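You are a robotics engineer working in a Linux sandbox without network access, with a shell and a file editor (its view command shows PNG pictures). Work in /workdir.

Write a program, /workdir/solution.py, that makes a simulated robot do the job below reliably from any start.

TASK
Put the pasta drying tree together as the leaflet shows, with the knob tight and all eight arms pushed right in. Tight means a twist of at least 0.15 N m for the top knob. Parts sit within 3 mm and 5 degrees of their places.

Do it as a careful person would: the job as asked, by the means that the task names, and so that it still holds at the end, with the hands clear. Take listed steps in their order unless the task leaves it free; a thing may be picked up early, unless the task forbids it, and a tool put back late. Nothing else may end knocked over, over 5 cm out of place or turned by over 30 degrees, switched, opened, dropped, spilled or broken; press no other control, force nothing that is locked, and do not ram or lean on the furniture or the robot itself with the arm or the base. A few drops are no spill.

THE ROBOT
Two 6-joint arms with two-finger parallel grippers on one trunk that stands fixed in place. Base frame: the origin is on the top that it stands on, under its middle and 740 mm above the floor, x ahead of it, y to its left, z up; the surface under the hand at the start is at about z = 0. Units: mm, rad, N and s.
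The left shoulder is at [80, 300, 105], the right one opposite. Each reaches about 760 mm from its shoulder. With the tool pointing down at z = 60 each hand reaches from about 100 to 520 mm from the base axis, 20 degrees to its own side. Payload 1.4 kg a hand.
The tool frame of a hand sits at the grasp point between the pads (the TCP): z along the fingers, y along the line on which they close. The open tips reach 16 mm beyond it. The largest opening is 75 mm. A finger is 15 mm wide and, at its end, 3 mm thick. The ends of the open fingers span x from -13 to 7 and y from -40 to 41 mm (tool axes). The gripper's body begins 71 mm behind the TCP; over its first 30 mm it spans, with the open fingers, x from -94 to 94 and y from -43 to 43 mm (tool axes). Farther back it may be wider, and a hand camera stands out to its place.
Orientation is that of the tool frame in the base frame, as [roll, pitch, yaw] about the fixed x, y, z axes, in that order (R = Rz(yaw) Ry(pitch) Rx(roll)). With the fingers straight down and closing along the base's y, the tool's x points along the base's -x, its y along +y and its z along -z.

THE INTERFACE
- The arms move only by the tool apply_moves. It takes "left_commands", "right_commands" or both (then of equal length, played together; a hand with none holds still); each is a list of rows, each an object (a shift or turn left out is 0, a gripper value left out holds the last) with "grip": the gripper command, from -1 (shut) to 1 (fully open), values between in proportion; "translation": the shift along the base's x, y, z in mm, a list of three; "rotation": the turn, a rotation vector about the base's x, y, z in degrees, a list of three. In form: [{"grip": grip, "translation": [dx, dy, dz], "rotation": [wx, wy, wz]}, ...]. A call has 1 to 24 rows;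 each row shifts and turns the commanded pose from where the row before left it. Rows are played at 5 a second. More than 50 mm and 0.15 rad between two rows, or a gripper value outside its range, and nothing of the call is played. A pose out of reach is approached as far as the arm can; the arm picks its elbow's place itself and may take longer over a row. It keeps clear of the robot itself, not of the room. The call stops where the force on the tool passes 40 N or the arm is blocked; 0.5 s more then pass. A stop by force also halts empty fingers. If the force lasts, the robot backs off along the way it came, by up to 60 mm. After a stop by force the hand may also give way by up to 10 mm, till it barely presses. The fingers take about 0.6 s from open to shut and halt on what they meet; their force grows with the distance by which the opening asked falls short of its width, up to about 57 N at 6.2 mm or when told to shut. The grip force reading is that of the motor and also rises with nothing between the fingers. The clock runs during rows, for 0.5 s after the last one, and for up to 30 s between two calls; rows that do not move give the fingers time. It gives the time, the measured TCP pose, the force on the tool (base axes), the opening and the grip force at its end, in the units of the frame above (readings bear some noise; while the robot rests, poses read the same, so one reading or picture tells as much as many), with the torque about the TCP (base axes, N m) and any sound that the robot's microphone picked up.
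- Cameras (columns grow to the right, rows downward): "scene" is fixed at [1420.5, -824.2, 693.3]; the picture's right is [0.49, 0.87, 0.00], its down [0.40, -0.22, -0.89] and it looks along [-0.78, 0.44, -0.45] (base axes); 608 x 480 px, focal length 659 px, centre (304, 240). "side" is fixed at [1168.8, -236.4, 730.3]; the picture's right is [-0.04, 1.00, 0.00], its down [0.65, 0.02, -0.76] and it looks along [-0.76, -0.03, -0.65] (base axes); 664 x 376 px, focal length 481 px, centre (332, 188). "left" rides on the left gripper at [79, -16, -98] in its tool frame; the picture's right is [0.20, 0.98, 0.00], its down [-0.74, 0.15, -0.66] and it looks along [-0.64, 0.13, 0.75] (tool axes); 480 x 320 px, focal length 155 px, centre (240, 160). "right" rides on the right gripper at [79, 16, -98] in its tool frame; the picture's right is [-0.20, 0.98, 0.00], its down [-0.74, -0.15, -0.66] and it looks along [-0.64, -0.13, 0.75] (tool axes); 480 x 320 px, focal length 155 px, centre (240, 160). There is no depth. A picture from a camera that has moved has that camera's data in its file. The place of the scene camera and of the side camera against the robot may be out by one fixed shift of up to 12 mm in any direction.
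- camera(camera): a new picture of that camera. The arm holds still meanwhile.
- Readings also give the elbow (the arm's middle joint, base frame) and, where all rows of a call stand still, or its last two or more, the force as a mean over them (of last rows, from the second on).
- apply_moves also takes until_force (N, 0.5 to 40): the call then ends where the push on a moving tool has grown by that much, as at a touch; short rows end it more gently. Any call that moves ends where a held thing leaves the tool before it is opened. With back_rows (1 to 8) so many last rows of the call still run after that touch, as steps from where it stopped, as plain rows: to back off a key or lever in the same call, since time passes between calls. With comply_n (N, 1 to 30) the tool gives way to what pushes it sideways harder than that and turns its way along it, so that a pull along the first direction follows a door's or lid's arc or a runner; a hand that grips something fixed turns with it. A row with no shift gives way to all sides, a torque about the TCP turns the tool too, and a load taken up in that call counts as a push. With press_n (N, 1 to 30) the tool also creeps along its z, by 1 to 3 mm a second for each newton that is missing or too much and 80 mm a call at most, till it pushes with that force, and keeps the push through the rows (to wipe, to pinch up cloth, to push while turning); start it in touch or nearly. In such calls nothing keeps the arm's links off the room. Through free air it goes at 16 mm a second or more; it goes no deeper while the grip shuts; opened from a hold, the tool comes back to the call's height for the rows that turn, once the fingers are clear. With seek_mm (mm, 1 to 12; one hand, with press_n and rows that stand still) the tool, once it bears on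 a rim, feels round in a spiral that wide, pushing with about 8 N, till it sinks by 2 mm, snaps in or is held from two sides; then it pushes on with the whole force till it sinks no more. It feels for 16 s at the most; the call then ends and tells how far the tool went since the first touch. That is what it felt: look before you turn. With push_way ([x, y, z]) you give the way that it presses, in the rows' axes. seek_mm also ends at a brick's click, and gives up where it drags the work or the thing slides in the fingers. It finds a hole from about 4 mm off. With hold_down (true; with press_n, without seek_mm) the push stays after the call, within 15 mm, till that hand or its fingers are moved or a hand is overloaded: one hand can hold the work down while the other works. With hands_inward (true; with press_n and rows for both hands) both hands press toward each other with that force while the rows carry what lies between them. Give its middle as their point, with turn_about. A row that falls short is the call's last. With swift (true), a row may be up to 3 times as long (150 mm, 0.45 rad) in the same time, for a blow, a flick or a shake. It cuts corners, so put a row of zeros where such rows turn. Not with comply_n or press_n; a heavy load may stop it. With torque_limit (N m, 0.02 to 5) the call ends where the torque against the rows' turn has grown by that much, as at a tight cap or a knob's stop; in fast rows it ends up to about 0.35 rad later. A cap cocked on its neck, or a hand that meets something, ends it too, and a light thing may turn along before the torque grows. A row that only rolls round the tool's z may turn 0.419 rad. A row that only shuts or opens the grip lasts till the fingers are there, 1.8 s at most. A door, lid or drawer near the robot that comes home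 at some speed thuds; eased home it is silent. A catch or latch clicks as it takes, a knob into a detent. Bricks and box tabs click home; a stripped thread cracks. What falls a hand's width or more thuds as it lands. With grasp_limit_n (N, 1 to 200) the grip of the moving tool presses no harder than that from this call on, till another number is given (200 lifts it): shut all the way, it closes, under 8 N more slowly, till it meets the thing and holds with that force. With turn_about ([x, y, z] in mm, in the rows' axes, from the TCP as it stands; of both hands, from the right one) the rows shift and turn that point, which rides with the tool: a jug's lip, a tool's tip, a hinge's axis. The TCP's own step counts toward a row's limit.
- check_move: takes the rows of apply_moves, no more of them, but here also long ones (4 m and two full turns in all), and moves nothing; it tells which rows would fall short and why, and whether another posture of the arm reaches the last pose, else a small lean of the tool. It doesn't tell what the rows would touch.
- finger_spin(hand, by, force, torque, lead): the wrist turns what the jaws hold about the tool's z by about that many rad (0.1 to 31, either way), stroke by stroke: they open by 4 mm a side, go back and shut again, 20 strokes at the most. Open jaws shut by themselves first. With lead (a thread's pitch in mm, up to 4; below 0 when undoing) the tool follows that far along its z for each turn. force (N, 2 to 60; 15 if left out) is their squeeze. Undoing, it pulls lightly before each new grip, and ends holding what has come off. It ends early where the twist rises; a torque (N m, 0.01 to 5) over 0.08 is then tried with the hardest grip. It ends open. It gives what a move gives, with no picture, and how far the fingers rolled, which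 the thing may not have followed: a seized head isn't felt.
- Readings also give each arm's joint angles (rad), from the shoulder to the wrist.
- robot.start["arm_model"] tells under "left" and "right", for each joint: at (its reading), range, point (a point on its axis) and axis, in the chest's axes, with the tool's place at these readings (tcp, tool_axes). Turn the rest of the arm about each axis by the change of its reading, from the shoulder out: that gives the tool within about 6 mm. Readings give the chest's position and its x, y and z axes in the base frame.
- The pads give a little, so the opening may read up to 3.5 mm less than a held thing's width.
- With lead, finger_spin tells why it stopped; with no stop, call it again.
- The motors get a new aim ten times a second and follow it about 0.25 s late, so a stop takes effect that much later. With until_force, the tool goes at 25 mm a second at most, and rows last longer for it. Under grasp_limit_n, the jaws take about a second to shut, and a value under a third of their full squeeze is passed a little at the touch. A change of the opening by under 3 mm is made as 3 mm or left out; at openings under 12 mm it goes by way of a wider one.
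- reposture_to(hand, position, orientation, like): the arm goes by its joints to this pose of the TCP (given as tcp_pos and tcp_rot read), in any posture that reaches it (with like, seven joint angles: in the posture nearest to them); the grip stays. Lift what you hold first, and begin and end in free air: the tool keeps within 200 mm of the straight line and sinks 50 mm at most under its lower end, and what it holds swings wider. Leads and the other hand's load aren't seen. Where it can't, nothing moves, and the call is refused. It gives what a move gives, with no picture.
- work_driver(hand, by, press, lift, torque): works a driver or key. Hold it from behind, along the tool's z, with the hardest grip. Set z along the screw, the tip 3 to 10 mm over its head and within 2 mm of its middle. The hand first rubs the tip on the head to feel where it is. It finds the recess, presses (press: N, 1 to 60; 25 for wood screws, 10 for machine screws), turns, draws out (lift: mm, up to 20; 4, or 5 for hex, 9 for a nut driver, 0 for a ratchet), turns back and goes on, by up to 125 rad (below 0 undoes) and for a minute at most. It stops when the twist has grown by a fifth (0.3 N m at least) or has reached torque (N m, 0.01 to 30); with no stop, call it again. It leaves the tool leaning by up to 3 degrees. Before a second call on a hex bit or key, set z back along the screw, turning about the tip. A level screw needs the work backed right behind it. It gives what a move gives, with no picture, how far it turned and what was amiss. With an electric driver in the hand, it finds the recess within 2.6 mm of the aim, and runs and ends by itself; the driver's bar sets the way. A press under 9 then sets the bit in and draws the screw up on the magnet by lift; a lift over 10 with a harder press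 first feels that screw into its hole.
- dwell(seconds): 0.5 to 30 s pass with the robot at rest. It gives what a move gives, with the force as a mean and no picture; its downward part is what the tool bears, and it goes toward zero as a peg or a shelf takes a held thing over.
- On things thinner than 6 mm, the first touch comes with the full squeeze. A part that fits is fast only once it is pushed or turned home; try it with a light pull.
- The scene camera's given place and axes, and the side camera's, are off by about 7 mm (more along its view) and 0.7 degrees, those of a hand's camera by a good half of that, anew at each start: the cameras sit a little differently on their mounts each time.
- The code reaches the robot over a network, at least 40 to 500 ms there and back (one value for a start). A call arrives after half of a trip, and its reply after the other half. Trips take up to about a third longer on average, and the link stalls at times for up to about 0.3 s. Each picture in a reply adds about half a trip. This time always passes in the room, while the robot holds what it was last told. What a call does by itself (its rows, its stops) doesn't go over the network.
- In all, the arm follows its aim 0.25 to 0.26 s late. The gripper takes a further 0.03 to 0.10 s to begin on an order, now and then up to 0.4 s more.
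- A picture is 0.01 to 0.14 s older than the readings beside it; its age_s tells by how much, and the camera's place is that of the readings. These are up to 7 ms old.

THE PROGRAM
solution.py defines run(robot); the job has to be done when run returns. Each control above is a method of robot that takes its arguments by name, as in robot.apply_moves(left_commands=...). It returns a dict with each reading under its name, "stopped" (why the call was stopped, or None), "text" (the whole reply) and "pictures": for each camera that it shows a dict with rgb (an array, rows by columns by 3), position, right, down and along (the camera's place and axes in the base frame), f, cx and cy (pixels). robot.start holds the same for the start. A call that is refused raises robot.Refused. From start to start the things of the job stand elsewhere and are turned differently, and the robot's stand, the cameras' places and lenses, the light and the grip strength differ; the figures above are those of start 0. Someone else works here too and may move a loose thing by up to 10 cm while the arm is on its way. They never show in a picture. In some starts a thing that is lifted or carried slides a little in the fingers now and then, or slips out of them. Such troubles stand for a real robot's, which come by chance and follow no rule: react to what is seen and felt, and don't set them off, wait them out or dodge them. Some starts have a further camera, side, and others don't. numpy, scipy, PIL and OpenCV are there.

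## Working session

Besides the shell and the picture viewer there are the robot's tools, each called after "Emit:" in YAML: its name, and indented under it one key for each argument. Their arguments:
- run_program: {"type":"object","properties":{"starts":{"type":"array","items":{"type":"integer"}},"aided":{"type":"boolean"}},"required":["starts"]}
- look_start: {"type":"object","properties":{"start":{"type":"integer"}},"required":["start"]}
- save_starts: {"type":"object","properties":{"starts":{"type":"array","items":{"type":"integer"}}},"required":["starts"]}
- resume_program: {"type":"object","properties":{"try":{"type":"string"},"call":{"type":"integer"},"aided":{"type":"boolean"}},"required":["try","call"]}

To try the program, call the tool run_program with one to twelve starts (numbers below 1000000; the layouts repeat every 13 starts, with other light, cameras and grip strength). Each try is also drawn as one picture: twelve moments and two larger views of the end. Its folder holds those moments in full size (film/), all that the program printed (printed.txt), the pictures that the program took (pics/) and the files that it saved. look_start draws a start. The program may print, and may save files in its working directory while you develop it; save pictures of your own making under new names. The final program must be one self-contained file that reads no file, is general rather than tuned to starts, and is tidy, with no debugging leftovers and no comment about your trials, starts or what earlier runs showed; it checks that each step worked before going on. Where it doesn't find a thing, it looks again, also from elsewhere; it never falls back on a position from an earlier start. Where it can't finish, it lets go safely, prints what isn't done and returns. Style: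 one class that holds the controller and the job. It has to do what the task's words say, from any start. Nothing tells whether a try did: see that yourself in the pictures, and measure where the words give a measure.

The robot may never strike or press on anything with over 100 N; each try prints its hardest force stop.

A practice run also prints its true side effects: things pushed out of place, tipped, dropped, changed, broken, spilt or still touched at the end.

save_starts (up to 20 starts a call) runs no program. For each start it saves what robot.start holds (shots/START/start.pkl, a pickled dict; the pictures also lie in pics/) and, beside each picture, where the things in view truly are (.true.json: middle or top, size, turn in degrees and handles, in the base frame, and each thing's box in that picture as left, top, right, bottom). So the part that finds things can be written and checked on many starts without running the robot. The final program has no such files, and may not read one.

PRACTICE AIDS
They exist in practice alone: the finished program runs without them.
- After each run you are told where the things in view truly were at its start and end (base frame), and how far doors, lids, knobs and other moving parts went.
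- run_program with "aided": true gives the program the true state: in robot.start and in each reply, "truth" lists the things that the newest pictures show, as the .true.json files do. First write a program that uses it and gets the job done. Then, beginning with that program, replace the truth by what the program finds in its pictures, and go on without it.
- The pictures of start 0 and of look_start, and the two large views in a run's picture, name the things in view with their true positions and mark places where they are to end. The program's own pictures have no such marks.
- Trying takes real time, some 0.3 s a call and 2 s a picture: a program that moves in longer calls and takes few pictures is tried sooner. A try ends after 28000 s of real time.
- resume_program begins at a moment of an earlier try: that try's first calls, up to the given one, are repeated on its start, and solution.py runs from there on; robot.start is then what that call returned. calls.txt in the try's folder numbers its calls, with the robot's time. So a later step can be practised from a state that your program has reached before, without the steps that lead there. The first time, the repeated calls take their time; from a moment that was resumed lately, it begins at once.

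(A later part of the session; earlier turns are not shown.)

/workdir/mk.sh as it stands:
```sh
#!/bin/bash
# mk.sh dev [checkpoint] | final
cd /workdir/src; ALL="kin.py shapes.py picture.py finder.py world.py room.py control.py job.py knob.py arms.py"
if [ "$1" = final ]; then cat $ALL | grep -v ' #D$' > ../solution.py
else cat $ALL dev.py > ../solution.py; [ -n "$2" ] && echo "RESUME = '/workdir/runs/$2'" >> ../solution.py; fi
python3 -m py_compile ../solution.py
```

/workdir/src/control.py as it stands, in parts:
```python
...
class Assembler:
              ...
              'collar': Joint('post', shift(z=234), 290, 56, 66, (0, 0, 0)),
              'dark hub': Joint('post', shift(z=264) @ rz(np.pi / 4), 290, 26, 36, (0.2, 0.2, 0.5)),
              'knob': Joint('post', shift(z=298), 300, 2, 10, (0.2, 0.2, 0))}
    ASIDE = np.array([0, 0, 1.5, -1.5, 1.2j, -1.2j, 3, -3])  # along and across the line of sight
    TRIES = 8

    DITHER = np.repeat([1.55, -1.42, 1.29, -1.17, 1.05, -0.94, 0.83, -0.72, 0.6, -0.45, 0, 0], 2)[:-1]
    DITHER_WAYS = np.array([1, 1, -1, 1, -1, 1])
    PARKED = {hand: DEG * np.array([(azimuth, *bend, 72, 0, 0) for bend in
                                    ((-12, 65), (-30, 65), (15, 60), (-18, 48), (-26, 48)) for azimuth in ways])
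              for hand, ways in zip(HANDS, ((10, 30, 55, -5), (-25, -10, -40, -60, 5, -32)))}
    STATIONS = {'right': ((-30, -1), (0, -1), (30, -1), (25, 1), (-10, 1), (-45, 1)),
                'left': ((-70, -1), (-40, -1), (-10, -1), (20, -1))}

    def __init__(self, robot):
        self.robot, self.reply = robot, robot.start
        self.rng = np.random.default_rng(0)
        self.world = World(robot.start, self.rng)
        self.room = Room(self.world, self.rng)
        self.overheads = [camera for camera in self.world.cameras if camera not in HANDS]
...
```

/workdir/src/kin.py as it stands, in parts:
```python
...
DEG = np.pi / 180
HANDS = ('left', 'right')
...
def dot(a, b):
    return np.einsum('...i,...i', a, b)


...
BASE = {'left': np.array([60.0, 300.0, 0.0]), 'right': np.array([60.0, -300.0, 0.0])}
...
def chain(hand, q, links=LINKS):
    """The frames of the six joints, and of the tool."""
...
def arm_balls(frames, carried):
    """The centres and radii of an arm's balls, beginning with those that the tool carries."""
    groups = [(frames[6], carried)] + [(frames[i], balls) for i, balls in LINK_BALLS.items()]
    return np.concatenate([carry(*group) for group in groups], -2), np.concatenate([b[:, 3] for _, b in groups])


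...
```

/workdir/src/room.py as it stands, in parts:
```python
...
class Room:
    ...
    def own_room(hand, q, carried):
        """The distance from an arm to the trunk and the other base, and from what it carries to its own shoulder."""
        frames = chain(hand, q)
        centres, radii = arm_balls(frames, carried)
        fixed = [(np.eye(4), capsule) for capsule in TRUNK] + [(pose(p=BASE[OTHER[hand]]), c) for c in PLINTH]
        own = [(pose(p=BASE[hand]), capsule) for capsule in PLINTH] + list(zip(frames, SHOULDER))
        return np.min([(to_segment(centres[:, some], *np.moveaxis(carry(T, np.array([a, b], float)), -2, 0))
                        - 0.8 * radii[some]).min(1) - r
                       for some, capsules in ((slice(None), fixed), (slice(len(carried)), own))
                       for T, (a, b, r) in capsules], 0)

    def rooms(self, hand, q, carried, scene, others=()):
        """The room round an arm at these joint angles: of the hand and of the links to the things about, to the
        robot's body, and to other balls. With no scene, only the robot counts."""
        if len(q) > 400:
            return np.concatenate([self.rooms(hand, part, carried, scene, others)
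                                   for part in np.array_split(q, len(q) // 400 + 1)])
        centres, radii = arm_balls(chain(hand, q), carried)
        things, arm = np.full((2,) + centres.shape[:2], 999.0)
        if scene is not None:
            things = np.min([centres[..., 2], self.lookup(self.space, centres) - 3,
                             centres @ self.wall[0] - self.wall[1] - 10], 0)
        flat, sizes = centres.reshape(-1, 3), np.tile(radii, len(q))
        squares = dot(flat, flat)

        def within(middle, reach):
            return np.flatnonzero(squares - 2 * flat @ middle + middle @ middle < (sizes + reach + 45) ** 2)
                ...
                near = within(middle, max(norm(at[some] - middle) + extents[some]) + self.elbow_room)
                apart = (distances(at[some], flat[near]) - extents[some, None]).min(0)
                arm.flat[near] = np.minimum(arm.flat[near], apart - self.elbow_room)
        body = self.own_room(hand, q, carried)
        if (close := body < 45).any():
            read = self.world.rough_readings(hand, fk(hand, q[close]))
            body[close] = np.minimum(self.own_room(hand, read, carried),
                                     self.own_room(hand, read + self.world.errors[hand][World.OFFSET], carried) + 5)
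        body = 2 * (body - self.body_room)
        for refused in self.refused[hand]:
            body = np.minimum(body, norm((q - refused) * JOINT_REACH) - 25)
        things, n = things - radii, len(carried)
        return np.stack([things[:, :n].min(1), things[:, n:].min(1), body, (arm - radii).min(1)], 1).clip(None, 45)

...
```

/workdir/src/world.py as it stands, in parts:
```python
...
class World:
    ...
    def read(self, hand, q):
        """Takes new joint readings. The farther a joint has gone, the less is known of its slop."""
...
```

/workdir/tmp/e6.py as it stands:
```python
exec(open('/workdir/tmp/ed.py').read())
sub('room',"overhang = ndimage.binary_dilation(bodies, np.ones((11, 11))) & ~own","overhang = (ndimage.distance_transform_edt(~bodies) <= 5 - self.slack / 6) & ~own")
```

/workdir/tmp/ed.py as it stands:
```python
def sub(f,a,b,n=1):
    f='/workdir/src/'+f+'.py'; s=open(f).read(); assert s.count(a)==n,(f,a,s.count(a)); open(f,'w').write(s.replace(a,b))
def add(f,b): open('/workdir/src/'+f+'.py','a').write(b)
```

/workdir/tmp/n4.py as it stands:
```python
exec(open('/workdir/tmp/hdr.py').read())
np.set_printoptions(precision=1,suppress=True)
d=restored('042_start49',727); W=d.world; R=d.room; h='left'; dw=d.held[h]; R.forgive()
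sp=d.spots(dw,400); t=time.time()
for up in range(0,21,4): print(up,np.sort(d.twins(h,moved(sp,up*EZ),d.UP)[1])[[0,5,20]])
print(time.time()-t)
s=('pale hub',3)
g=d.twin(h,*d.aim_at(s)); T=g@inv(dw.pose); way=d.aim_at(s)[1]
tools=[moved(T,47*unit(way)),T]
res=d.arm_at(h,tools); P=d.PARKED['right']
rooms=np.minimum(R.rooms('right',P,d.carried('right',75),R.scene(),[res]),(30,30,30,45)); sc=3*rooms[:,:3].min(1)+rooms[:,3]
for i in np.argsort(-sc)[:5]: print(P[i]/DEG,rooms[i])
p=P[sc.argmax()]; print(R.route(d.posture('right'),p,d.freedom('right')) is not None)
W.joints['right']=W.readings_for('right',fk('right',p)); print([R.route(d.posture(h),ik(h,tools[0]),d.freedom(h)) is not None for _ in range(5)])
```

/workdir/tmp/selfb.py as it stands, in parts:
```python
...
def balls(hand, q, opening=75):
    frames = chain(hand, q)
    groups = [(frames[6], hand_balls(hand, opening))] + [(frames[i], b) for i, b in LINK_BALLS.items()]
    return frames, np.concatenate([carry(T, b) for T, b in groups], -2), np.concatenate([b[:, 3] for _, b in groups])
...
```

```bash
cd /workdir && cat > tmp/e7.py <<'E'
exec(open('/workdir/tmp/ed.py').read())
sub('room','''        robot's body, and to other balls. With no scene, only the robot counts."""
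''','''        robot's body, and to other balls. With no scene, only the robot counts. The axis of the arm's base counts as
        body, because the arm folds over backward where the wrist crosses it."""
''')
sub('room','''        centres, radii = arm_balls(chain(hand, q), carried)
        things, arm =''','''        frames = chain(hand, q)
        centres, radii = arm_balls(frames, carried)
        things, arm =''')
sub('room','''        body = 2 * (body - self.body_room)
''','''        body = np.minimum(2 * (body - self.body_room), dot(frames[5][:, :3, 3] - BASE[hand], frames[0][:, :3, 0]) - 45)
''')
sub('control','''    PARKED = {hand: DEG * np.array([(azimuth, *bend, 72, 0, 0) for bend in
                                    ((-12, 65), (-30, 65), (15, 60), (-18, 48), (-26, 48)) for azimuth in ways])
              for hand, ways in zip(HANDS, ((10, 30, 55, -5), (-25, -10, -40, -60, 5, -32)))}
''','''    PARKED = {hand: DEG * np.array([(azimuth, *bend, 72, 0, 0) for bend in ((-12, 65), (-28, 70), (15, 60), (-18, 48))
                                    for azimuth in ways])
              for hand, ways in zip(HANDS, ((10, 30, 55, -5), (-25, -10, -40, -60, 5, 20)))}
''')
E
./py tmp/e7.py && ./mk.sh dev && ./py tmp/n4.py | tail -7; grep -n -A2 "^def dot" src/kin.py; awk '/STEP fit the dark hub 1/{p=1} /STEP fit the knob/{p=0} p' runs/043_start61/log.txt | cut -c1-150 | head -120
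```

```text
20 [0.  5.1 inf]
0.6183559894561768
[-10. -18.  48.  72.   0.   0.] [30.  29.2 30.  18.9]
[-25. -18.  48.  72.   0.   0.] [30.  30.  30.  11.7]
[  5. -18.  48.  72.   0.   0.] [30.  23.8 30.  24.7]
[ 20. -12.  65.  72.   0.   0.] [30.  30.  30.   2.1]
[-40. -18.  48.  72.   0.   0.] [30. 30. 30.  2.]
28:def dot(a, b):
29-    return np.einsum('...i,...i', a, b)
30-
[218 #75 t=451] STEP fit the dark hub 1
[218 #75 t=451] FETCH dark hub direct inf left detour 13.4 (5.3, 'right', array([346.87, 195.8 ,  29.  ]))
[218 #75 t=451] TAKE right dark hub [ -5.14  -0.    19.13 169.16   0.    61.57] [-82.24  13.56 134.39  55.79 -33.17  51.41]
[222 #76 t=462] hover [ 0.08  0.02  0.04  0.   -0.03 -0.02] [0.37 0.25 0.45 0.2  0.18 0.2 ]
[225 #77 t=467] at grasp [-1.55  0.39  1.83 -0.04 -0.36 -0.72]
[228 #78 t=471] lifted 57.7 [-0.6  -0.09 -0.11  0.21  0.18 -0.07] [0.44 0.27 0.58 0.44 0.8  0.29]
[233 #79 t=489] put dark hub [-1.58 -0.14 -0.47  0.13  0.2  -0.23]
[236 #80 t=492] FETCH dark hub direct 0.0 left detour inf None
[236 #80 t=492] TAKE left dark hub [  0.    -0.    13.   132.72   0.   121.62] [-16.76  18.61 104.43  52.34  -1.91 -22.17]
[241 #81 t=504] hover [ 1.79  0.34 -0.24 -0.    0.02  0.17] [0.57 0.52 0.58 0.42 0.15 0.15]
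[244 #82 t=508] at grasp [ 1.16  1.14 -2.01 -0.28  0.08 -0.08]
[247 #83 t=512] lifted 57.4 [ 0.88 -0.13 -4.26  0.04  0.37  0.21] [0.67 0.32 0.57 0.36 0.3  0.3 ]
[253 #86 t=524] MATE dark hub ['left', 'right'] [-1.81  0.45 48.81] [-75.09   1.55 117.19 -35.04 -44.47   3.91]
[259 #88 t=532]    event right nudged dark hub (0.41, 284) (0.91, 200) [-5.61  0.99 -2.08  4.52 -0.44 -1.95]
[259 #88 t=532]   centred 6.1
[262 #89 t=538]    event left nudged dark hub (0.45, 258) (0.81, 258) [ 2.72  0.25  3.19 -1.72  1.16  1.66]
[263 #90 t=538]    event right nudged dark hub (0.49, 216) (0.94, 212) [-0.69  0.9  -4.41  3.82 -1.12 -3.21]
[263 #90 t=538]   centred 2.0
[269 #92 t=550]    event right nudged dark hub (0.49, 157) (0.93, 139) [-2.37  0.94 -1.92  3.95  0.18 -3.68]
[269 #92 t=550]   centred 2.4
[271 #92 t=556]   eased 20 0j [ 1.86 -0.21 32.58] [-0.7, -2.1, 1.3]
[273 #92 t=562]   eased 14 0j [ 0.64  0.3  32.13] [-0.2, -1.1, 1.2]
[275 #94 t=562]   looked [-1.34 -0.23 33.68]
[281 #96 t=570]    event right nudged dark hub (0.36, 184) (0.79, 193) [ 1.47  0.92 -3.22  5.45  0.65 -1.  ]
[281 #96 t=570]   centred 2.3
[285 #98 t=576]   centred 1.9
[293 #100 t=593]   centred 1.4
[295 #100 t=599]   eased 22 0j [-0.98 -0.36 36.18] [0.7, 0.3, 2.2]
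[297 #100 t=605]   eased 16 0j [-1.06  0.18 36.12] [-0.2, 0.6, 2.1]
[299 #102 t=605]   looked [-1.79  2.27 37.97]
[308 #103 t=624]    event left nudged pale hub (0.59, 448) (0.94, 436) [ 0.17  2.46 -0.09  0.52  0.83  0.79]
[309 #104 t=624]    event right nudged pale hub (0.57, 229) (0.98, 216) [ 1.45 -4.03 -0.03  0.71  1.2  -0.58]
[309 #104 t=624]    event right nudged collar (0.54, 231) (0.96, 216) [ 0.68  0.23  0.14 -0.18 -0.5   0.02]
[309 #104 t=624]   centred 8.3
[317 #106 t=641]   centred 2.9
[325 #108 t=658]   centred 2.5
[327 #108 t=664]   eased 22 (1.3-0.7j) [-0.15  0.44 35.99] [1.5, 2.8, 4.6]
[329 #108 t=670]   eased 16 (1.3-0.7j) [-0.2  -0.05 35.91] [1.2, 1.9, 3.9]
[331 #110 t=670]   looked [-1.17  1.93 37.91]
[337 #112 t=678]   centred 0.8
[339 #112 t=684]   eased 22 (-1.3+0.7j) [-1.87  0.53 35.73] [0.2, 0.9, 4.2]
[341 #112 t=689]   eased 16 (-1.3+0.7j) [-2.07  0.53 35.59] [1.3, 2.0, 4.1]
[343 #114 t=689]   looked [-1.3   1.06 37.79]
[349 #116 t=698]   centred 0.7
[351 #116 t=704]   eased 22 (0.6+1.1j) [-0.76  0.92 35.6 ] [-0.5, 1.1, 4.3]
[353 #116 t=709]   eased 16 (0.6+1.1j) [ 0.08  0.66 35.67] [0.5, 1.0, 4.1]
[355 #118 t=709]   looked [-1.32  0.96 37.83]
[363 #120 t=723]   centred 1.3
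[369 #122 t=734]   centred 1.2
[373 #124 t=741]   centred 1.1
[375 #124 t=747]   eased 22 (-0.6-1.1j) [-1.8  -0.63 35.68] [1.1, 0.8, 4.1]
[377 #124 t=752]   eased 16 (-0.6-1.1j) [-1.88 -1.11 35.57] [1.1, 2.5, 5.1]
[379 #126 t=752]   looked [-1.55  0.14 37.94]
[388 #127 t=772]    event left nudged pale hub (0.49, 434) (0.94, 452) [ 0.8   1.89  0.05 -0.42  0.43  0.68]
[389 #128 t=772]   centred 3.4
[393 #130 t=778]   centred 3.0
[396 #131 t=784]    event left nudged pale hub (0.54, 435) (0.93, 451) [ 1.99  0.85  0.24 -0.31  0.38  1.82]
[397 #132 t=784]   centred 4.4
[399 #132 t=790]   eased 22 (2.7-1.4j) [ 3.11 -4.19 36.35] [-0.7, 4.6, 5.5]
[401 #132 t=796]   eased 16 (2.7-1.4j) [ 2.31 -6.17 35.88] [-0.5, 4.2, 6.6]
[403 #134 t=796]    event right nudged pale hub (0.42, 217) (0.96, 225) [ 3.5  -3.67  0.52  0.45 -0.38  3.31]
[403 #134 t=796]    event right nudged lower foot (0.54, 235) (0.99, 227) [ 2.66 -0.09 -0.   -0.   -0.    0.98]
[403 #134 t=796]   looked [-4.78  5.17 36.38]
[411 #136 t=810]   centred 2.4
[418 #137 t=827]    event left nudged collar (0.6, 257) (0.81, 283) [-1.54 -1.64 -0.04  0.64 -0.02 -0.14]
[419 #138 t=827]   centred 2.1
[423 #140 t=833]   centred 1.8
[425 #140 t=840]   eased 22 (-2.7+1.4j) [-2.2   0.21 34.94] [0.8, 0.8, 7.0]
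[427 #140 t=845]   eased 16 (-2.7+1.4j) [-2.59 -0.57 34.45] [1.2, 2.3, 6.9]
[429 #142 t=845]   looked [-2.2   0.05 37.04]
[432 #142 t=850] FAILURE the dark hub doesn't go in
[432 #142 t=850] STEP fit the dark hub 2
[438 #143 t=863]    event scene nudged post (0.31, 231) (0.86, 248) [ 0.08 -1.19  0.08 -2.67 -0.43 -0.2 ]
[438 #143 t=863]    event scene nudged pale hub (0.25, 114) (0.97, 112) [-9.33  0.4  -0.36 -0.17 -2.19 -1.2 ]
[438 #143 t=863]    event scene nudged collar (0.51, 98) (0.96, 96) [ 1.77  0.52 -0.   -0.21  0.46  0.02]
[446 #149 t=871]    event left nudged dark hub (0.51, 247) (0.8, 309) [  3.28  -1.96   9.52 -15.63  -1.58   7.35]
[450 #151 t=877] FAILURE the post has moved
[450 #151 t=877] STEP fit the dark hub 3
[465 #158 t=904] MATE dark hub ['left', 'right'] [ 0.6   1.32 50.13] [-78.42   4.9  113.04 -34.39 -49.84   4.43]
[471 #160 t=913]   centred 0.6
[473 #160 t=919]   eased 20 0j [-0.46 -0.28 25.17] [0.6, -0.6, -0.4]
[475 #160 t=924]   eased 14 0j [-0.84 -0.03 19.73] [-0.1, -0.2, -1.0]
[477 #160 t=930]   eased -4 0j [-1.25  0.05  2.54] [-0.3, 0.5, 0.0]
[479 #160 t=935]   eased -11 0j [-1.22 -0.09 -0.41] [0.3, -0.5, 1.3]
[481 #162 t=935]   looked [-0.34 -0.6   1.18]
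[485 #164 t=940] SEATED dark hub 0 [-0.32 -0.07  0.73  0.33  0.13 -0.56] []Traceback (most recent call last):
  File "/workdir/tmp/n4.py", line 13, in <module>
    p=P[sc.argmax()]; print(R.route(d.posture('right'),p,d.freedom('right')) is not None)
                            ~~~~~~~^^^^^^^^^^^^^^^^^^^^^^^^^^^^^^^^^^^^^^^^^
TypeError: Room.route() missing 2 required positional arguments: 'trail' and 'margin'
```

```bash
cd /workdir; ls; cat mk.sh; wc -l src/*.py
```

```text
__pycache__
bak
lg
mk.sh
old
pics
py
runs
shots
sm
solution.py
src
st
start0
tmp
tools_ba.py
tools_crop.py
tools_dev.py
tools_fit.py
tools_mont.py
tools_sheet.py
tools_truth.py
#!/bin/bash
# mk.sh dev [checkpoint] | final
cd /workdir/src; ALL="kin.py shapes.py picture.py finder.py world.py room.py control.py job.py knob.py arms.py"
if [ "$1" = final ]; then cat $ALL | grep -v ' #D$' > ../solution.py
else cat $ALL dev.py > ../solution.py; [ -n "$2" ] && echo "RESUME = '/workdir/runs/$2'" >> ../solution.py; fi
python3 -m py_compile ../solution.py
   221 src/arms.py
   410 src/control.py
    86 src/dev.py
   193 src/finder.py
   337 src/job.py
   279 src/kin.py
   128 src/knob.py
    48 src/lab.py
   169 src/picture.py
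   224 src/room.py
   274 src/shapes.py
   363 src/world.py
    18 src/x1.py
    21 src/x2.py
    36 src/x3.py
    14 src/x4.py
    37 src/x5.py
    53 src/x6.py
  2911 total
```

```bash
cd /workdir; ./mk.sh dev; nproc; (timeout 560 ./py tmp/fake.py 10 > tmp/f10.txt 2>&1 &) ; (timeout 560 ./py tmp/fake.py 6 > tmp/f6.txt 2>&1 &) ; timeout 560 ./py tmp/fake.py 9 > tmp/f9.txt 2>&1; sleep 15; tail -5 tmp/f10.txt tmp/f6.txt tmp/f9.txt
```

```text
2tail: option used in invalid context -- 5
```

```bash
cd /workdir; cat src/control.py
```

```text
# ---------------------------------------------------------------- the controller and the job

class Failure(Exception):
    """A step didn't work."""


class NoWay(Failure):
    """An arm can't get to where it is wanted."""


# A part's seat is a pose in its base's frame. Coming from above, it meets the base at the height of the mouth when
# it is still depth above that seat, and passes over the base from clear on. Seated, it can turn by play degrees.
Joint = namedtuple('Joint', 'base seat mouth depth clear play')


class Assembler:
    """Drives the two arms and builds the tree."""

    JOINTS = {'upper foot': Joint('lower foot', rz(np.pi / 2), 30, 30, 30, (0, 0, 0.3)),
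              'post': Joint('upper foot', shift(z=2), 30, 28, 28, (1, 1, 0.4)),
              'pale hub': Joint('post', shift(z=208), 290, 82, 92, (0.2, 0.2, 0.5)),
              'collar': Joint('post', shift(z=234), 290, 56, 66, (0, 0, 0)),
              'dark hub': Joint('post', shift(z=264) @ rz(np.pi / 4), 290, 26, 36, (0.2, 0.2, 0.5)),
              'knob': Joint('post', shift(z=298), 300, 2, 10, (0.2, 0.2, 0))}
    ASIDE = np.array([0, 0, 1.5, -1.5, 1.2j, -1.2j, 3, -3])  # along and across the line of sight
    TRIES = 8

    DITHER = np.repeat([1.55, -1.42, 1.29, -1.17, 1.05, -0.94, 0.83, -0.72, 0.6, -0.45, 0, 0], 2)[:-1]
    DITHER_WAYS = np.array([1, 1, -1, 1, -1, 1])
    PARKED = {hand: DEG * np.array([(azimuth, *bend, 72, 0, 0) for bend in ((-12, 65), (-28, 70), (15, 60), (-18, 48))
                                    for azimuth in ways])
              for hand, ways in zip(HANDS, ((10, 30, 55, -5), (-25, -10, -40, -60, 5, 20)))}
    STATIONS = {'right': ((-30, -1), (0, -1), (30, -1), (25, 1), (-10, 1), (-45, 1)),
                'left': ((-70, -1), (-40, -1), (-10, -1), (20, -1))}

    def __init__(self, robot):
        self.robot, self.reply = robot, robot.start
        self.rng = np.random.default_rng(0)
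        self.world = World(robot.start, self.rng)
        self.room = Room(self.world, self.rng)
        self.overheads = [camera for camera in self.world.cameras if camera not in HANDS]
        self.aim = {hand: read_pose(robot.start, hand) for hand in HANDS}
        self.sag, self.adrift = {hand: np.zeros(6) for hand in HANDS}, set()
        self.trail = {hand: deque(maxlen=24) for hand in HANDS}
        self.held, self.width = dict.fromkeys(HANDS), {}
        self.bracing = self.working = self.site = None
        self.arms = dict.fromkeys((hub, i) for hub in ('pale hub', 'dark hub') for i in range(4))
        self.explored = self.tight = self.checked = False

    # ------------------------------------------------------------ moving

    def call(self, name, **arguments):
        try:
            self.reply = getattr(self.robot, name)(**arguments)
        except self.robot.Refused as refused:
            raise Failure(str(refused)) from refused
        for hand in HANDS:
            self.world.read(hand, ik(hand, read_pose(self.reply, hand)))
            self.world.opening[hand] = self.reply[hand + '_gripper_width']
        return self.reply

    def rows(self, hand, commands):
        """The rows for joint commands, rounded as the robot takes them, and the commanded pose at which they end."""
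        aim, rows = self.aim[hand], []
        for T in fk(hand, commands):
            step, turn = (T - aim)[:3, 3].round(1), (rotvec(T @ inv(aim)) / DEG).round(2)
            aim = pose(Rotation.from_rotvec(turn * DEG).as_matrix() @ aim[:3, :3], aim[:3, 3] + step)
            rows.append({'translation': step.tolist(), 'rotation': turn.tolist()})
        return rows, aim

    def send(self, hand, rows, aim, **options):
        """Plays rows that end at a commanded pose. False if they are cut short, which leaves that pose adrift."""
        reply = self.call('apply_moves', **{hand + '_commands': rows}, **options)
        halted = reply['stopped'] or 'out of reach' in reply['text']
        self.aim[hand] = read_pose(reply, hand) if halted else aim
        if halted:
            self.adrift.add(hand)
        return not halted and 'leant on' not in reply['text']

    def play(self, hand, commands, vetted=True):
        """Plays joint commands, one for each row; long steps are split."""
        q = np.vstack([ik(hand, self.aim[hand]), np.clip(commands, Q_LOW + 0.02, Q_HIGH - 0.02)])
        far, turn = gap(fk(hand, q[:-1]), fk(hand, q[1:]))
        splits = np.ceil(np.maximum(far / 46, turn / 0.138) + 1e-9)
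        times = np.concatenate([i + np.arange(1, n + 1) / n for i, n in enumerate(splits)])
        q = np.array([np.interp(times, np.arange(len(q)), joint) for joint in q.T]).T
        for first in range(0, len(q), 24):
            batch = q[first:first + 24]
            if vetted:
                self.vet(hand, batch)
            played = self.send(hand, *self.rows(hand, batch))
            self.check_holds()
            if not played:
                raise Failure(f'a move of the {hand} arm was hindered')

    def vet(self, hand, commands):
        """Asks the robot about moves that pass close to itself, and keeps farther from what it objects to."""
        world, room = self.world, self.room
        if room.rooms(hand, commands, hand_balls(hand, 75), None, [world.arm_balls(OTHER[hand])]).min() < 40:
            text = self.robot.check_move(**{hand + '_commands': self.rows(hand, commands)[0]})['text']
            short = re.search(r'fall short: row (\d+)', text)
            if short:
                if 'other arm' in text:
                    room.elbow_room += 10
                else:
                    room.body_room += 3
                    room.refused[hand].append(ik(hand, world.arm(hand, commands[int(short.group(1)) - 1])[0]))
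                raise NoWay(f'the {hand} arm would come too near the robot')

    def check_holds(self):
        for hand, part in self.held.items():
            if part and self.world.opening[hand] < self.width[hand] - 5:
                self.held[hand] = None
                self.world.lose(part)
                raise Failure(f'the {part.name} slipped out of the fingers')

    def effort(self, hand, q):
        """How far the command has to lie beyond the readings to carry the load."""
        frames, part, torque = chain(hand, q), self.held[hand], 0
        if part:
            torque = torques(frames, apply(frames[-1] @ part.pose, part.shape.middle), part.shape.weight * EZ)
        return SAG + self.sag[hand] + torque / STIFFNESS

    def track(self, hand, readings):
        """Commands that lead the readings by the joints' friction."""
        q = self.world.joints[hand]
        lead = np.clip((ik(hand, self.aim[hand]) - self.effort(hand, q) - q) / friction(hand, q), -1, 1)
        commands = []
        for wanted in readings:
            lead, q = np.clip(lead + (wanted - q) / (0.12 * DEG), -1, 1), wanted
            commands.append(q + self.effort(hand, q) + friction(hand, q) * lead)
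        return np.array(commands)

    def follow(self, hand, path, pace=42.0, vetted=True):
        """Goes through true joint angles, slowly at both ends."""
        readings = np.array([self.world.joints[hand]] + [self.world.readings_for(hand, T) for T in fk(hand, path[1:])])
        marks = np.r_[0, np.cumsum(norm(np.diff(readings, axis=0) * JOINT_REACH) + 1e-6)]
        stops = [0.0]
        while stops[-1] < marks[-1]:
            stops.append(stops[-1] + min(pace, 8 + stops[-1], 5 + 0.45 * (marks[-1] - stops[-1])))
        stops += [marks[-1]] * 2
        if marks[-1] > 0.5:
            readings = np.array([np.interp(stops[1:], marks, joint) for joint in readings.T]).T
            self.play(hand, self.track(hand, readings), vetted)

    def slide(self, hand, *poses, pace=18.0, vetted=True):
        """Goes in straight lines through true tool poses."""
        stops = [self.world.place(hand)]
        for T in poses:
            stops += list(blend(stops[-1], T, np.linspace(0, 1, int(gap(stops[-1], T)[0] / 15) + 2)[1:]))
        self.follow(hand, ik(hand, np.array(stops)), pace, vetted)

    def back_out(self, hand, *poses):
        """Slides out of a tight place, as far as the robot allows, and goes on if that is cut short."""
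        for _ in range(3):
            with suppress(Failure):
                return self.slide(hand, *poses, vetted=False)

    def shake(self, hand, readings, lag=0):
        """Goes to some readings with a dying shake, which frees the joints of their friction."""
        strokes = np.outer(self.DITHER, friction(hand, readings) * self.DITHER_WAYS)
        self.play(hand, readings + self.effort(hand, readings) + strokes + lag)

    def realign(self, hand):
        """If a move was cut short, finds the commanded pose again from where a shake leaves the arm."""
        if hand in self.adrift:
            self.sag[hand] = np.zeros(6)
            self.shake(hand, self.world.joints[hand])
            self.aim[hand] = fk(hand, self.world.joints[hand] + self.effort(hand, self.world.joints[hand]))
            self.adrift.discard(hand)

    def settle(self, hand, T, learning=0.6):
        """Comes to rest at a true pose, and learns from what is left how far the joints sag there."""
        wanted = self.world.readings_for(hand, T)
        self.shake(hand, wanted)
        self.sag[hand] += learning * np.clip(wanted - self.world.joints[hand], -DEG, DEG)

    def home_in(self, hand, T, *limits):
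        """Settles at a true pose once for each limit that the hand is farther off than, in mm or in degrees."""
        for limit in limits:
            miss, turn = gap(self.world.place(hand), T)
            if miss > limit or turn > limit * DEG:
                self.settle(hand, T)

    def ease(self, hand, T):
        """Goes a short way straight to a true pose, without lagging aside."""
        wanted = self.world.readings_for(hand, T)
        self.shake(hand, wanted, np.outer(ramp(np.arange(len(self.DITHER)), 13, 0), self.world.joints[hand] - wanted))

    def centre(self, hand, tool, tip, way, cameras):
        """Lines up the held part's tip with a way that it is to go; tool gives the pose for that, as last seen."""
        def miss():
            point = apply(self.held[hand].pose, tip)
            return norm(np.cross(apply(self.world.place(hand), point) - apply(tool(), point), way))
        for _ in range(3):
            for _ in range(3):
                self.settle(hand, tool())
                if miss() < 0.9:
                    break
            self.look(*cameras)
            self.say('  centred %.1f' % miss()) #D
            if miss() < 1.2:
                break

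    def approach(self, hand, T, way):
        """Comes to a true pose along a way, and on the last stretch makes up for what the arm lags."""
        self.slide(hand, moved(T, -1.5 * way), moved(T, -way))
        self.sag[hand] += np.clip(self.world.readings_for(hand, moved(T, -way)) - self.world.joints[hand], -DEG, DEG)
        self.slide(hand, T)

    def grip(self, hand, opening, force=200):
        self.send(hand, [{'grip': float(np.clip(opening / 37.5 - 1, -1, 1))}] * 2, self.aim[hand], grasp_limit_n=force)
        return self.world.opening[hand]

    def posture(self, hand):
        return ik(hand, self.world.place(hand))

    def carried(self, hand, opening):
        """The balls of a hand and of what it holds, in the tool's frame."""
        part, balls = self.held[hand], [hand_balls(hand, opening)]
        if part:
            balls.append(np.column_stack([carry(part.pose, part.shape.balls), part.shape.balls[:, 3]]))
        return np.vstack(balls)

    def arm_at(self, hand, tools):
        """The balls of an arm and of what it holds, at these tool poses."""
        centres, radii = arm_balls(chain(hand, ik(hand, np.array(tools))), self.carried(hand, 75))
        return centres.reshape(-1, 3), np.tile(radii, len(tools))

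    def freedom(self, hand, reserved=()):
        """The room that an arm has at any joint angles, as things stand and with some balls reserved."""
        return partial(self.room.rooms, hand, carried=self.carried(hand, self.world.opening[hand]),
                       scene=self.room.scene([self.held[hand]]), others=[self.world.arm_balls(OTHER[hand]), *reserved])

    def go(self, hand, goal, must=True):
        """Goes to true joint angles by a free way; if it must, slowly by a narrow one. If the tree is missed at its
        place, it is looked for first."""
        foot = self.world.part['lower foot']
        if foot.fitted and not foot.known:
            self.look(*self.overheads)
        for margin in (22, 16, 11) if must else (22,):
            for _ in range(4):
                path = self.room.route(self.posture(hand), goal, self.freedom(hand), self.trail[hand], margin)
                if path is None:
                    break
                self.sag[hand] *= np.exp(-norm(path[-1] - path[0]))
                with suppress(NoWay):
                    self.follow(hand, path, 2 * margin - 2)
                    self.trail[hand].extend(np.hstack(np.linspace(path[:-1], path[1:], 4)[1:]).reshape(-1, 6))
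                    return self.realign(hand)
        raise NoWay(f'there is no free way for the {hand} arm')

    def park(self, hand, reserved=()):
        """Draws an arm up and out of the other one's way."""
        rooms = np.minimum(self.freedom(hand, reserved)(self.PARKED[hand]), (30, 30, 30, 45))
        self.go(hand, self.PARKED[hand][(3 * rooms[:, :3].min(1) + rooms[:, 3]).argmax()])

    def travel(self, hand, *tools):
        """Goes to the first of some tool poses; the other arm makes room for all of them, unless it is bracing."""
        q, other = ik(hand, np.array(tools)), OTHER[hand]
        self.working = hand, q[-1]
        if self.bracing != other:
            if self.freedom(hand)(q)[:, 3].min() > 20:
                with suppress(NoWay):
                    return self.go(hand, q[0], must=False)
            reserved = [self.arm_at(hand, tools)]
            try:
                self.park(other, reserved)
            except NoWay:
                self.park(hand)
                self.park(other, reserved)
        self.go(hand, q[0])

    # ------------------------------------------------------------ looking

    def snap(self, camera):
        return self.world.develop(camera, self.robot.camera(camera=camera)['pictures'][camera])

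    def look(self, *cameras):
        """Takes pictures; gives the parts that they show where these are thought to be."""
        return set().union(*(self.world.see(camera, self.snap(camera)) for camera in cameras))

    def expect(self, part, *cameras):
        """True if a part, or the tree that it is built into, shows in its place; a dowel may lie askew there. If it
        plainly isn't there, the step fails."""
        world, root = self.world, part.root()
        signs = {other for other in world.family(root) if part.fitted and other.fitted} | {part}
        for _ in range(3):
            if signs & self.look(*cameras):
                return True
            if part in world.dowels:
                world.loosen(part, sigmas((2.5, 2.5, 1), (2, 2, 0)))
        if part.misses > 1:
            self.look(*self.overheads)
        if part.misses > 1:
            if not part.fitted:
                world.lose(root if root.misses > 1 and not root.fitted else part)
            raise Failure(f"the {part.name} isn't where it was")
        return False

    def view(self, hand, targets, near, far, liking, reserved=()):
        """Takes a hand's camera to where it shows these points, clear of reserved balls. True if it got there."""
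        candidates = self.room.viewpoints(hand, targets.mean(0), near, far, liking)[:350]
        if not len(candidates):
            return False
        candidates = candidates[self.freedom(hand, reserved)(candidates).min(1) > 18][:40]
        shown = [self.world.shows(hand, T, targets) for T in fk(hand, candidates)]
        for i in np.argsort(np.arange(len(shown)) / 120 - np.array(shown))[:3]:
            if shown[i] >= 0.5:
                with suppress(NoWay):
                    self.go(hand, candidates[i], must=False)
                    return True
        return False

    def overlook(self, place, near, far, side=0 * EZ):
        """Takes the nearest hand that can to where it looks down on a place, best from one side. Gives that hand."""
        ring = place + 40 * rz(circle(6))[:, :3, 0]
        for hand in sorted(HANDS, key=lambda hand: norm(BASE[hand] - place) + 1000 * bool(self.held[hand])):
            if self.view(hand, ring, near, far, lambda away: 3 * away @ (EZ + side)):
                return hand
        return None

    def look_at(self, place, near=200, far=330):
        """Looks down on a place; gives the parts seen."""
        hand = self.overlook(place, near, far)
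        return self.chart(hand, self.snap(hand)) if hand else set()

    def scout(self, place, near=250, far=450, sought=()):
        """Looks at a place from all round, and maps the room anew. Gives a finder for each picture."""
        finders = []
        for side in rz(circle(4))[:, :3, 0]:
            if hand := self.overlook(place, near, far, 0.6 * side):
                self.chart(hand, picture := self.snap(hand))
                finders.append(self.world.finder(hand, picture, sought))
        self.room.remap()
        return finders

    def locate(self, part):
        """Looks for a thing until its place is known: where it was last, at patches that weren't made out, and
        all over the table. A part that has strayed may lean on others, and is looked at from all round."""
        world, room, root = self.world, self.room, part.root()
        if root.known and not root.strayed:
            return
        last = apply(world.place(root), root.shape.middle) * [1, 1, 0]
        self.look(*world.cameras)
        cells = [np.r_[cell, 0] for cell in room.cells[::20, ::20][room.table[::20, ::20] > 0]]
        hints = [hint for some in world.hints.values() for hint in some if room.lookup(room.table, hint[None, :2]) > 0]
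        hints, cells = (sorted(some, key=lambda place: norm(place - last)) for some in (hints, cells))
        likely = [last] * root.strayed + hints
        for i, place in enumerate(likely + cells):
            self.say('SEARCH', root.name, place, root.known) #D
            if not root.known:
                self.look_at(place)
            if root.strayed and len(world.family(root)) == 1 and (root.known or i < min(3, len(likely))):
                self.trace(root, apply(world.place(root), root.shape.middle) if root.known else place)
            if root.known:
                root.strayed = False
                return
        raise Failure(f"the {root.name} isn't to be found")

    def trace(self, part, place):
        """Finds how a part lies near a place, even if it isn't flat on the table."""
        world, room = self.world, self.room
        if finders := self.scout(place * [1, 1, 0], 200, 330, [part]):
            litter = Litter(part.shape, finders, place, partial(room.lookup, room.top), room.scene([part]), self.rng)
            T = litter.find([world.place(part)] if part.known else [])
            self.say('TRACE', part.name, part.known, len(finders), T is not None and (apply(T, part.shape.middle), T[2, :3])) #D
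            if T is not None:
                world.lay(part, T, sigmas(1.5, 1.5))

    def rise(self, hand):
        """Goes up from the start, leaning the tool as the wrist needs it. An arm that is swung aside keeps its hand
        narrow and turned away from the middle of the table."""
        start, azimuth = read_pose(self.reply, hand), self.world.joints[hand][0]
        facing = rz(azimuth)
        heights = np.linspace(start[2, 3], 345, 12)
        lean = facing @ ry(-np.interp(heights, (start[2, 3], 250, 345), (0, 34, 55)) * DEG) @ inv(facing)
        commands = ik(hand, moved(lean @ pose(start[:3, :3]), start[:3, 3] + np.outer(heights - start[2, 3], EZ)))
        commands += azimuth * np.outer(ramp(np.arange(12), -1, 2), (0.15, 0, 0, 0, -0.16, -0.6))
        self.grip(hand, 4)
        self.play(hand, np.vstack([commands[:1], commands, commands[-1:], commands[-1:]]))

    def chart(self, camera, picture):
        self.room.note(camera, picture)
        return self.world.see(camera, picture)

    def explore(self):
        """Finds the parts and maps the table, sweeping each hand's camera over it from above all that stands there."""
        world = self.world
        for camera in world.cameras if not self.room.views else ():
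            picture = world.develop(camera, self.robot.start['pictures'][camera])
            world.see(camera, picture)
            if camera not in HANDS:
                self.room.note(camera, picture)
        for hand in HANDS:
            if world.place(hand)[2, 3] < 300:
                self.rise(hand)
            self.grip(hand, 75)
        for camera in world.cameras:
            self.look(camera) if camera in HANDS else self.chart(camera, self.snap(camera))
        for hand, stations in self.STATIONS.items():
            for azimuth, side in stations:
                with suppress(NoWay):
                    goal = np.array([azimuth, 1, 72, 75, -29 * side, 108 * side]) * DEG
                    self.follow(hand, np.array([self.posture(hand), goal]), 60)
                    self.chart(hand, self.snap(hand))
        self.room.remap()
        self.explored = True
```

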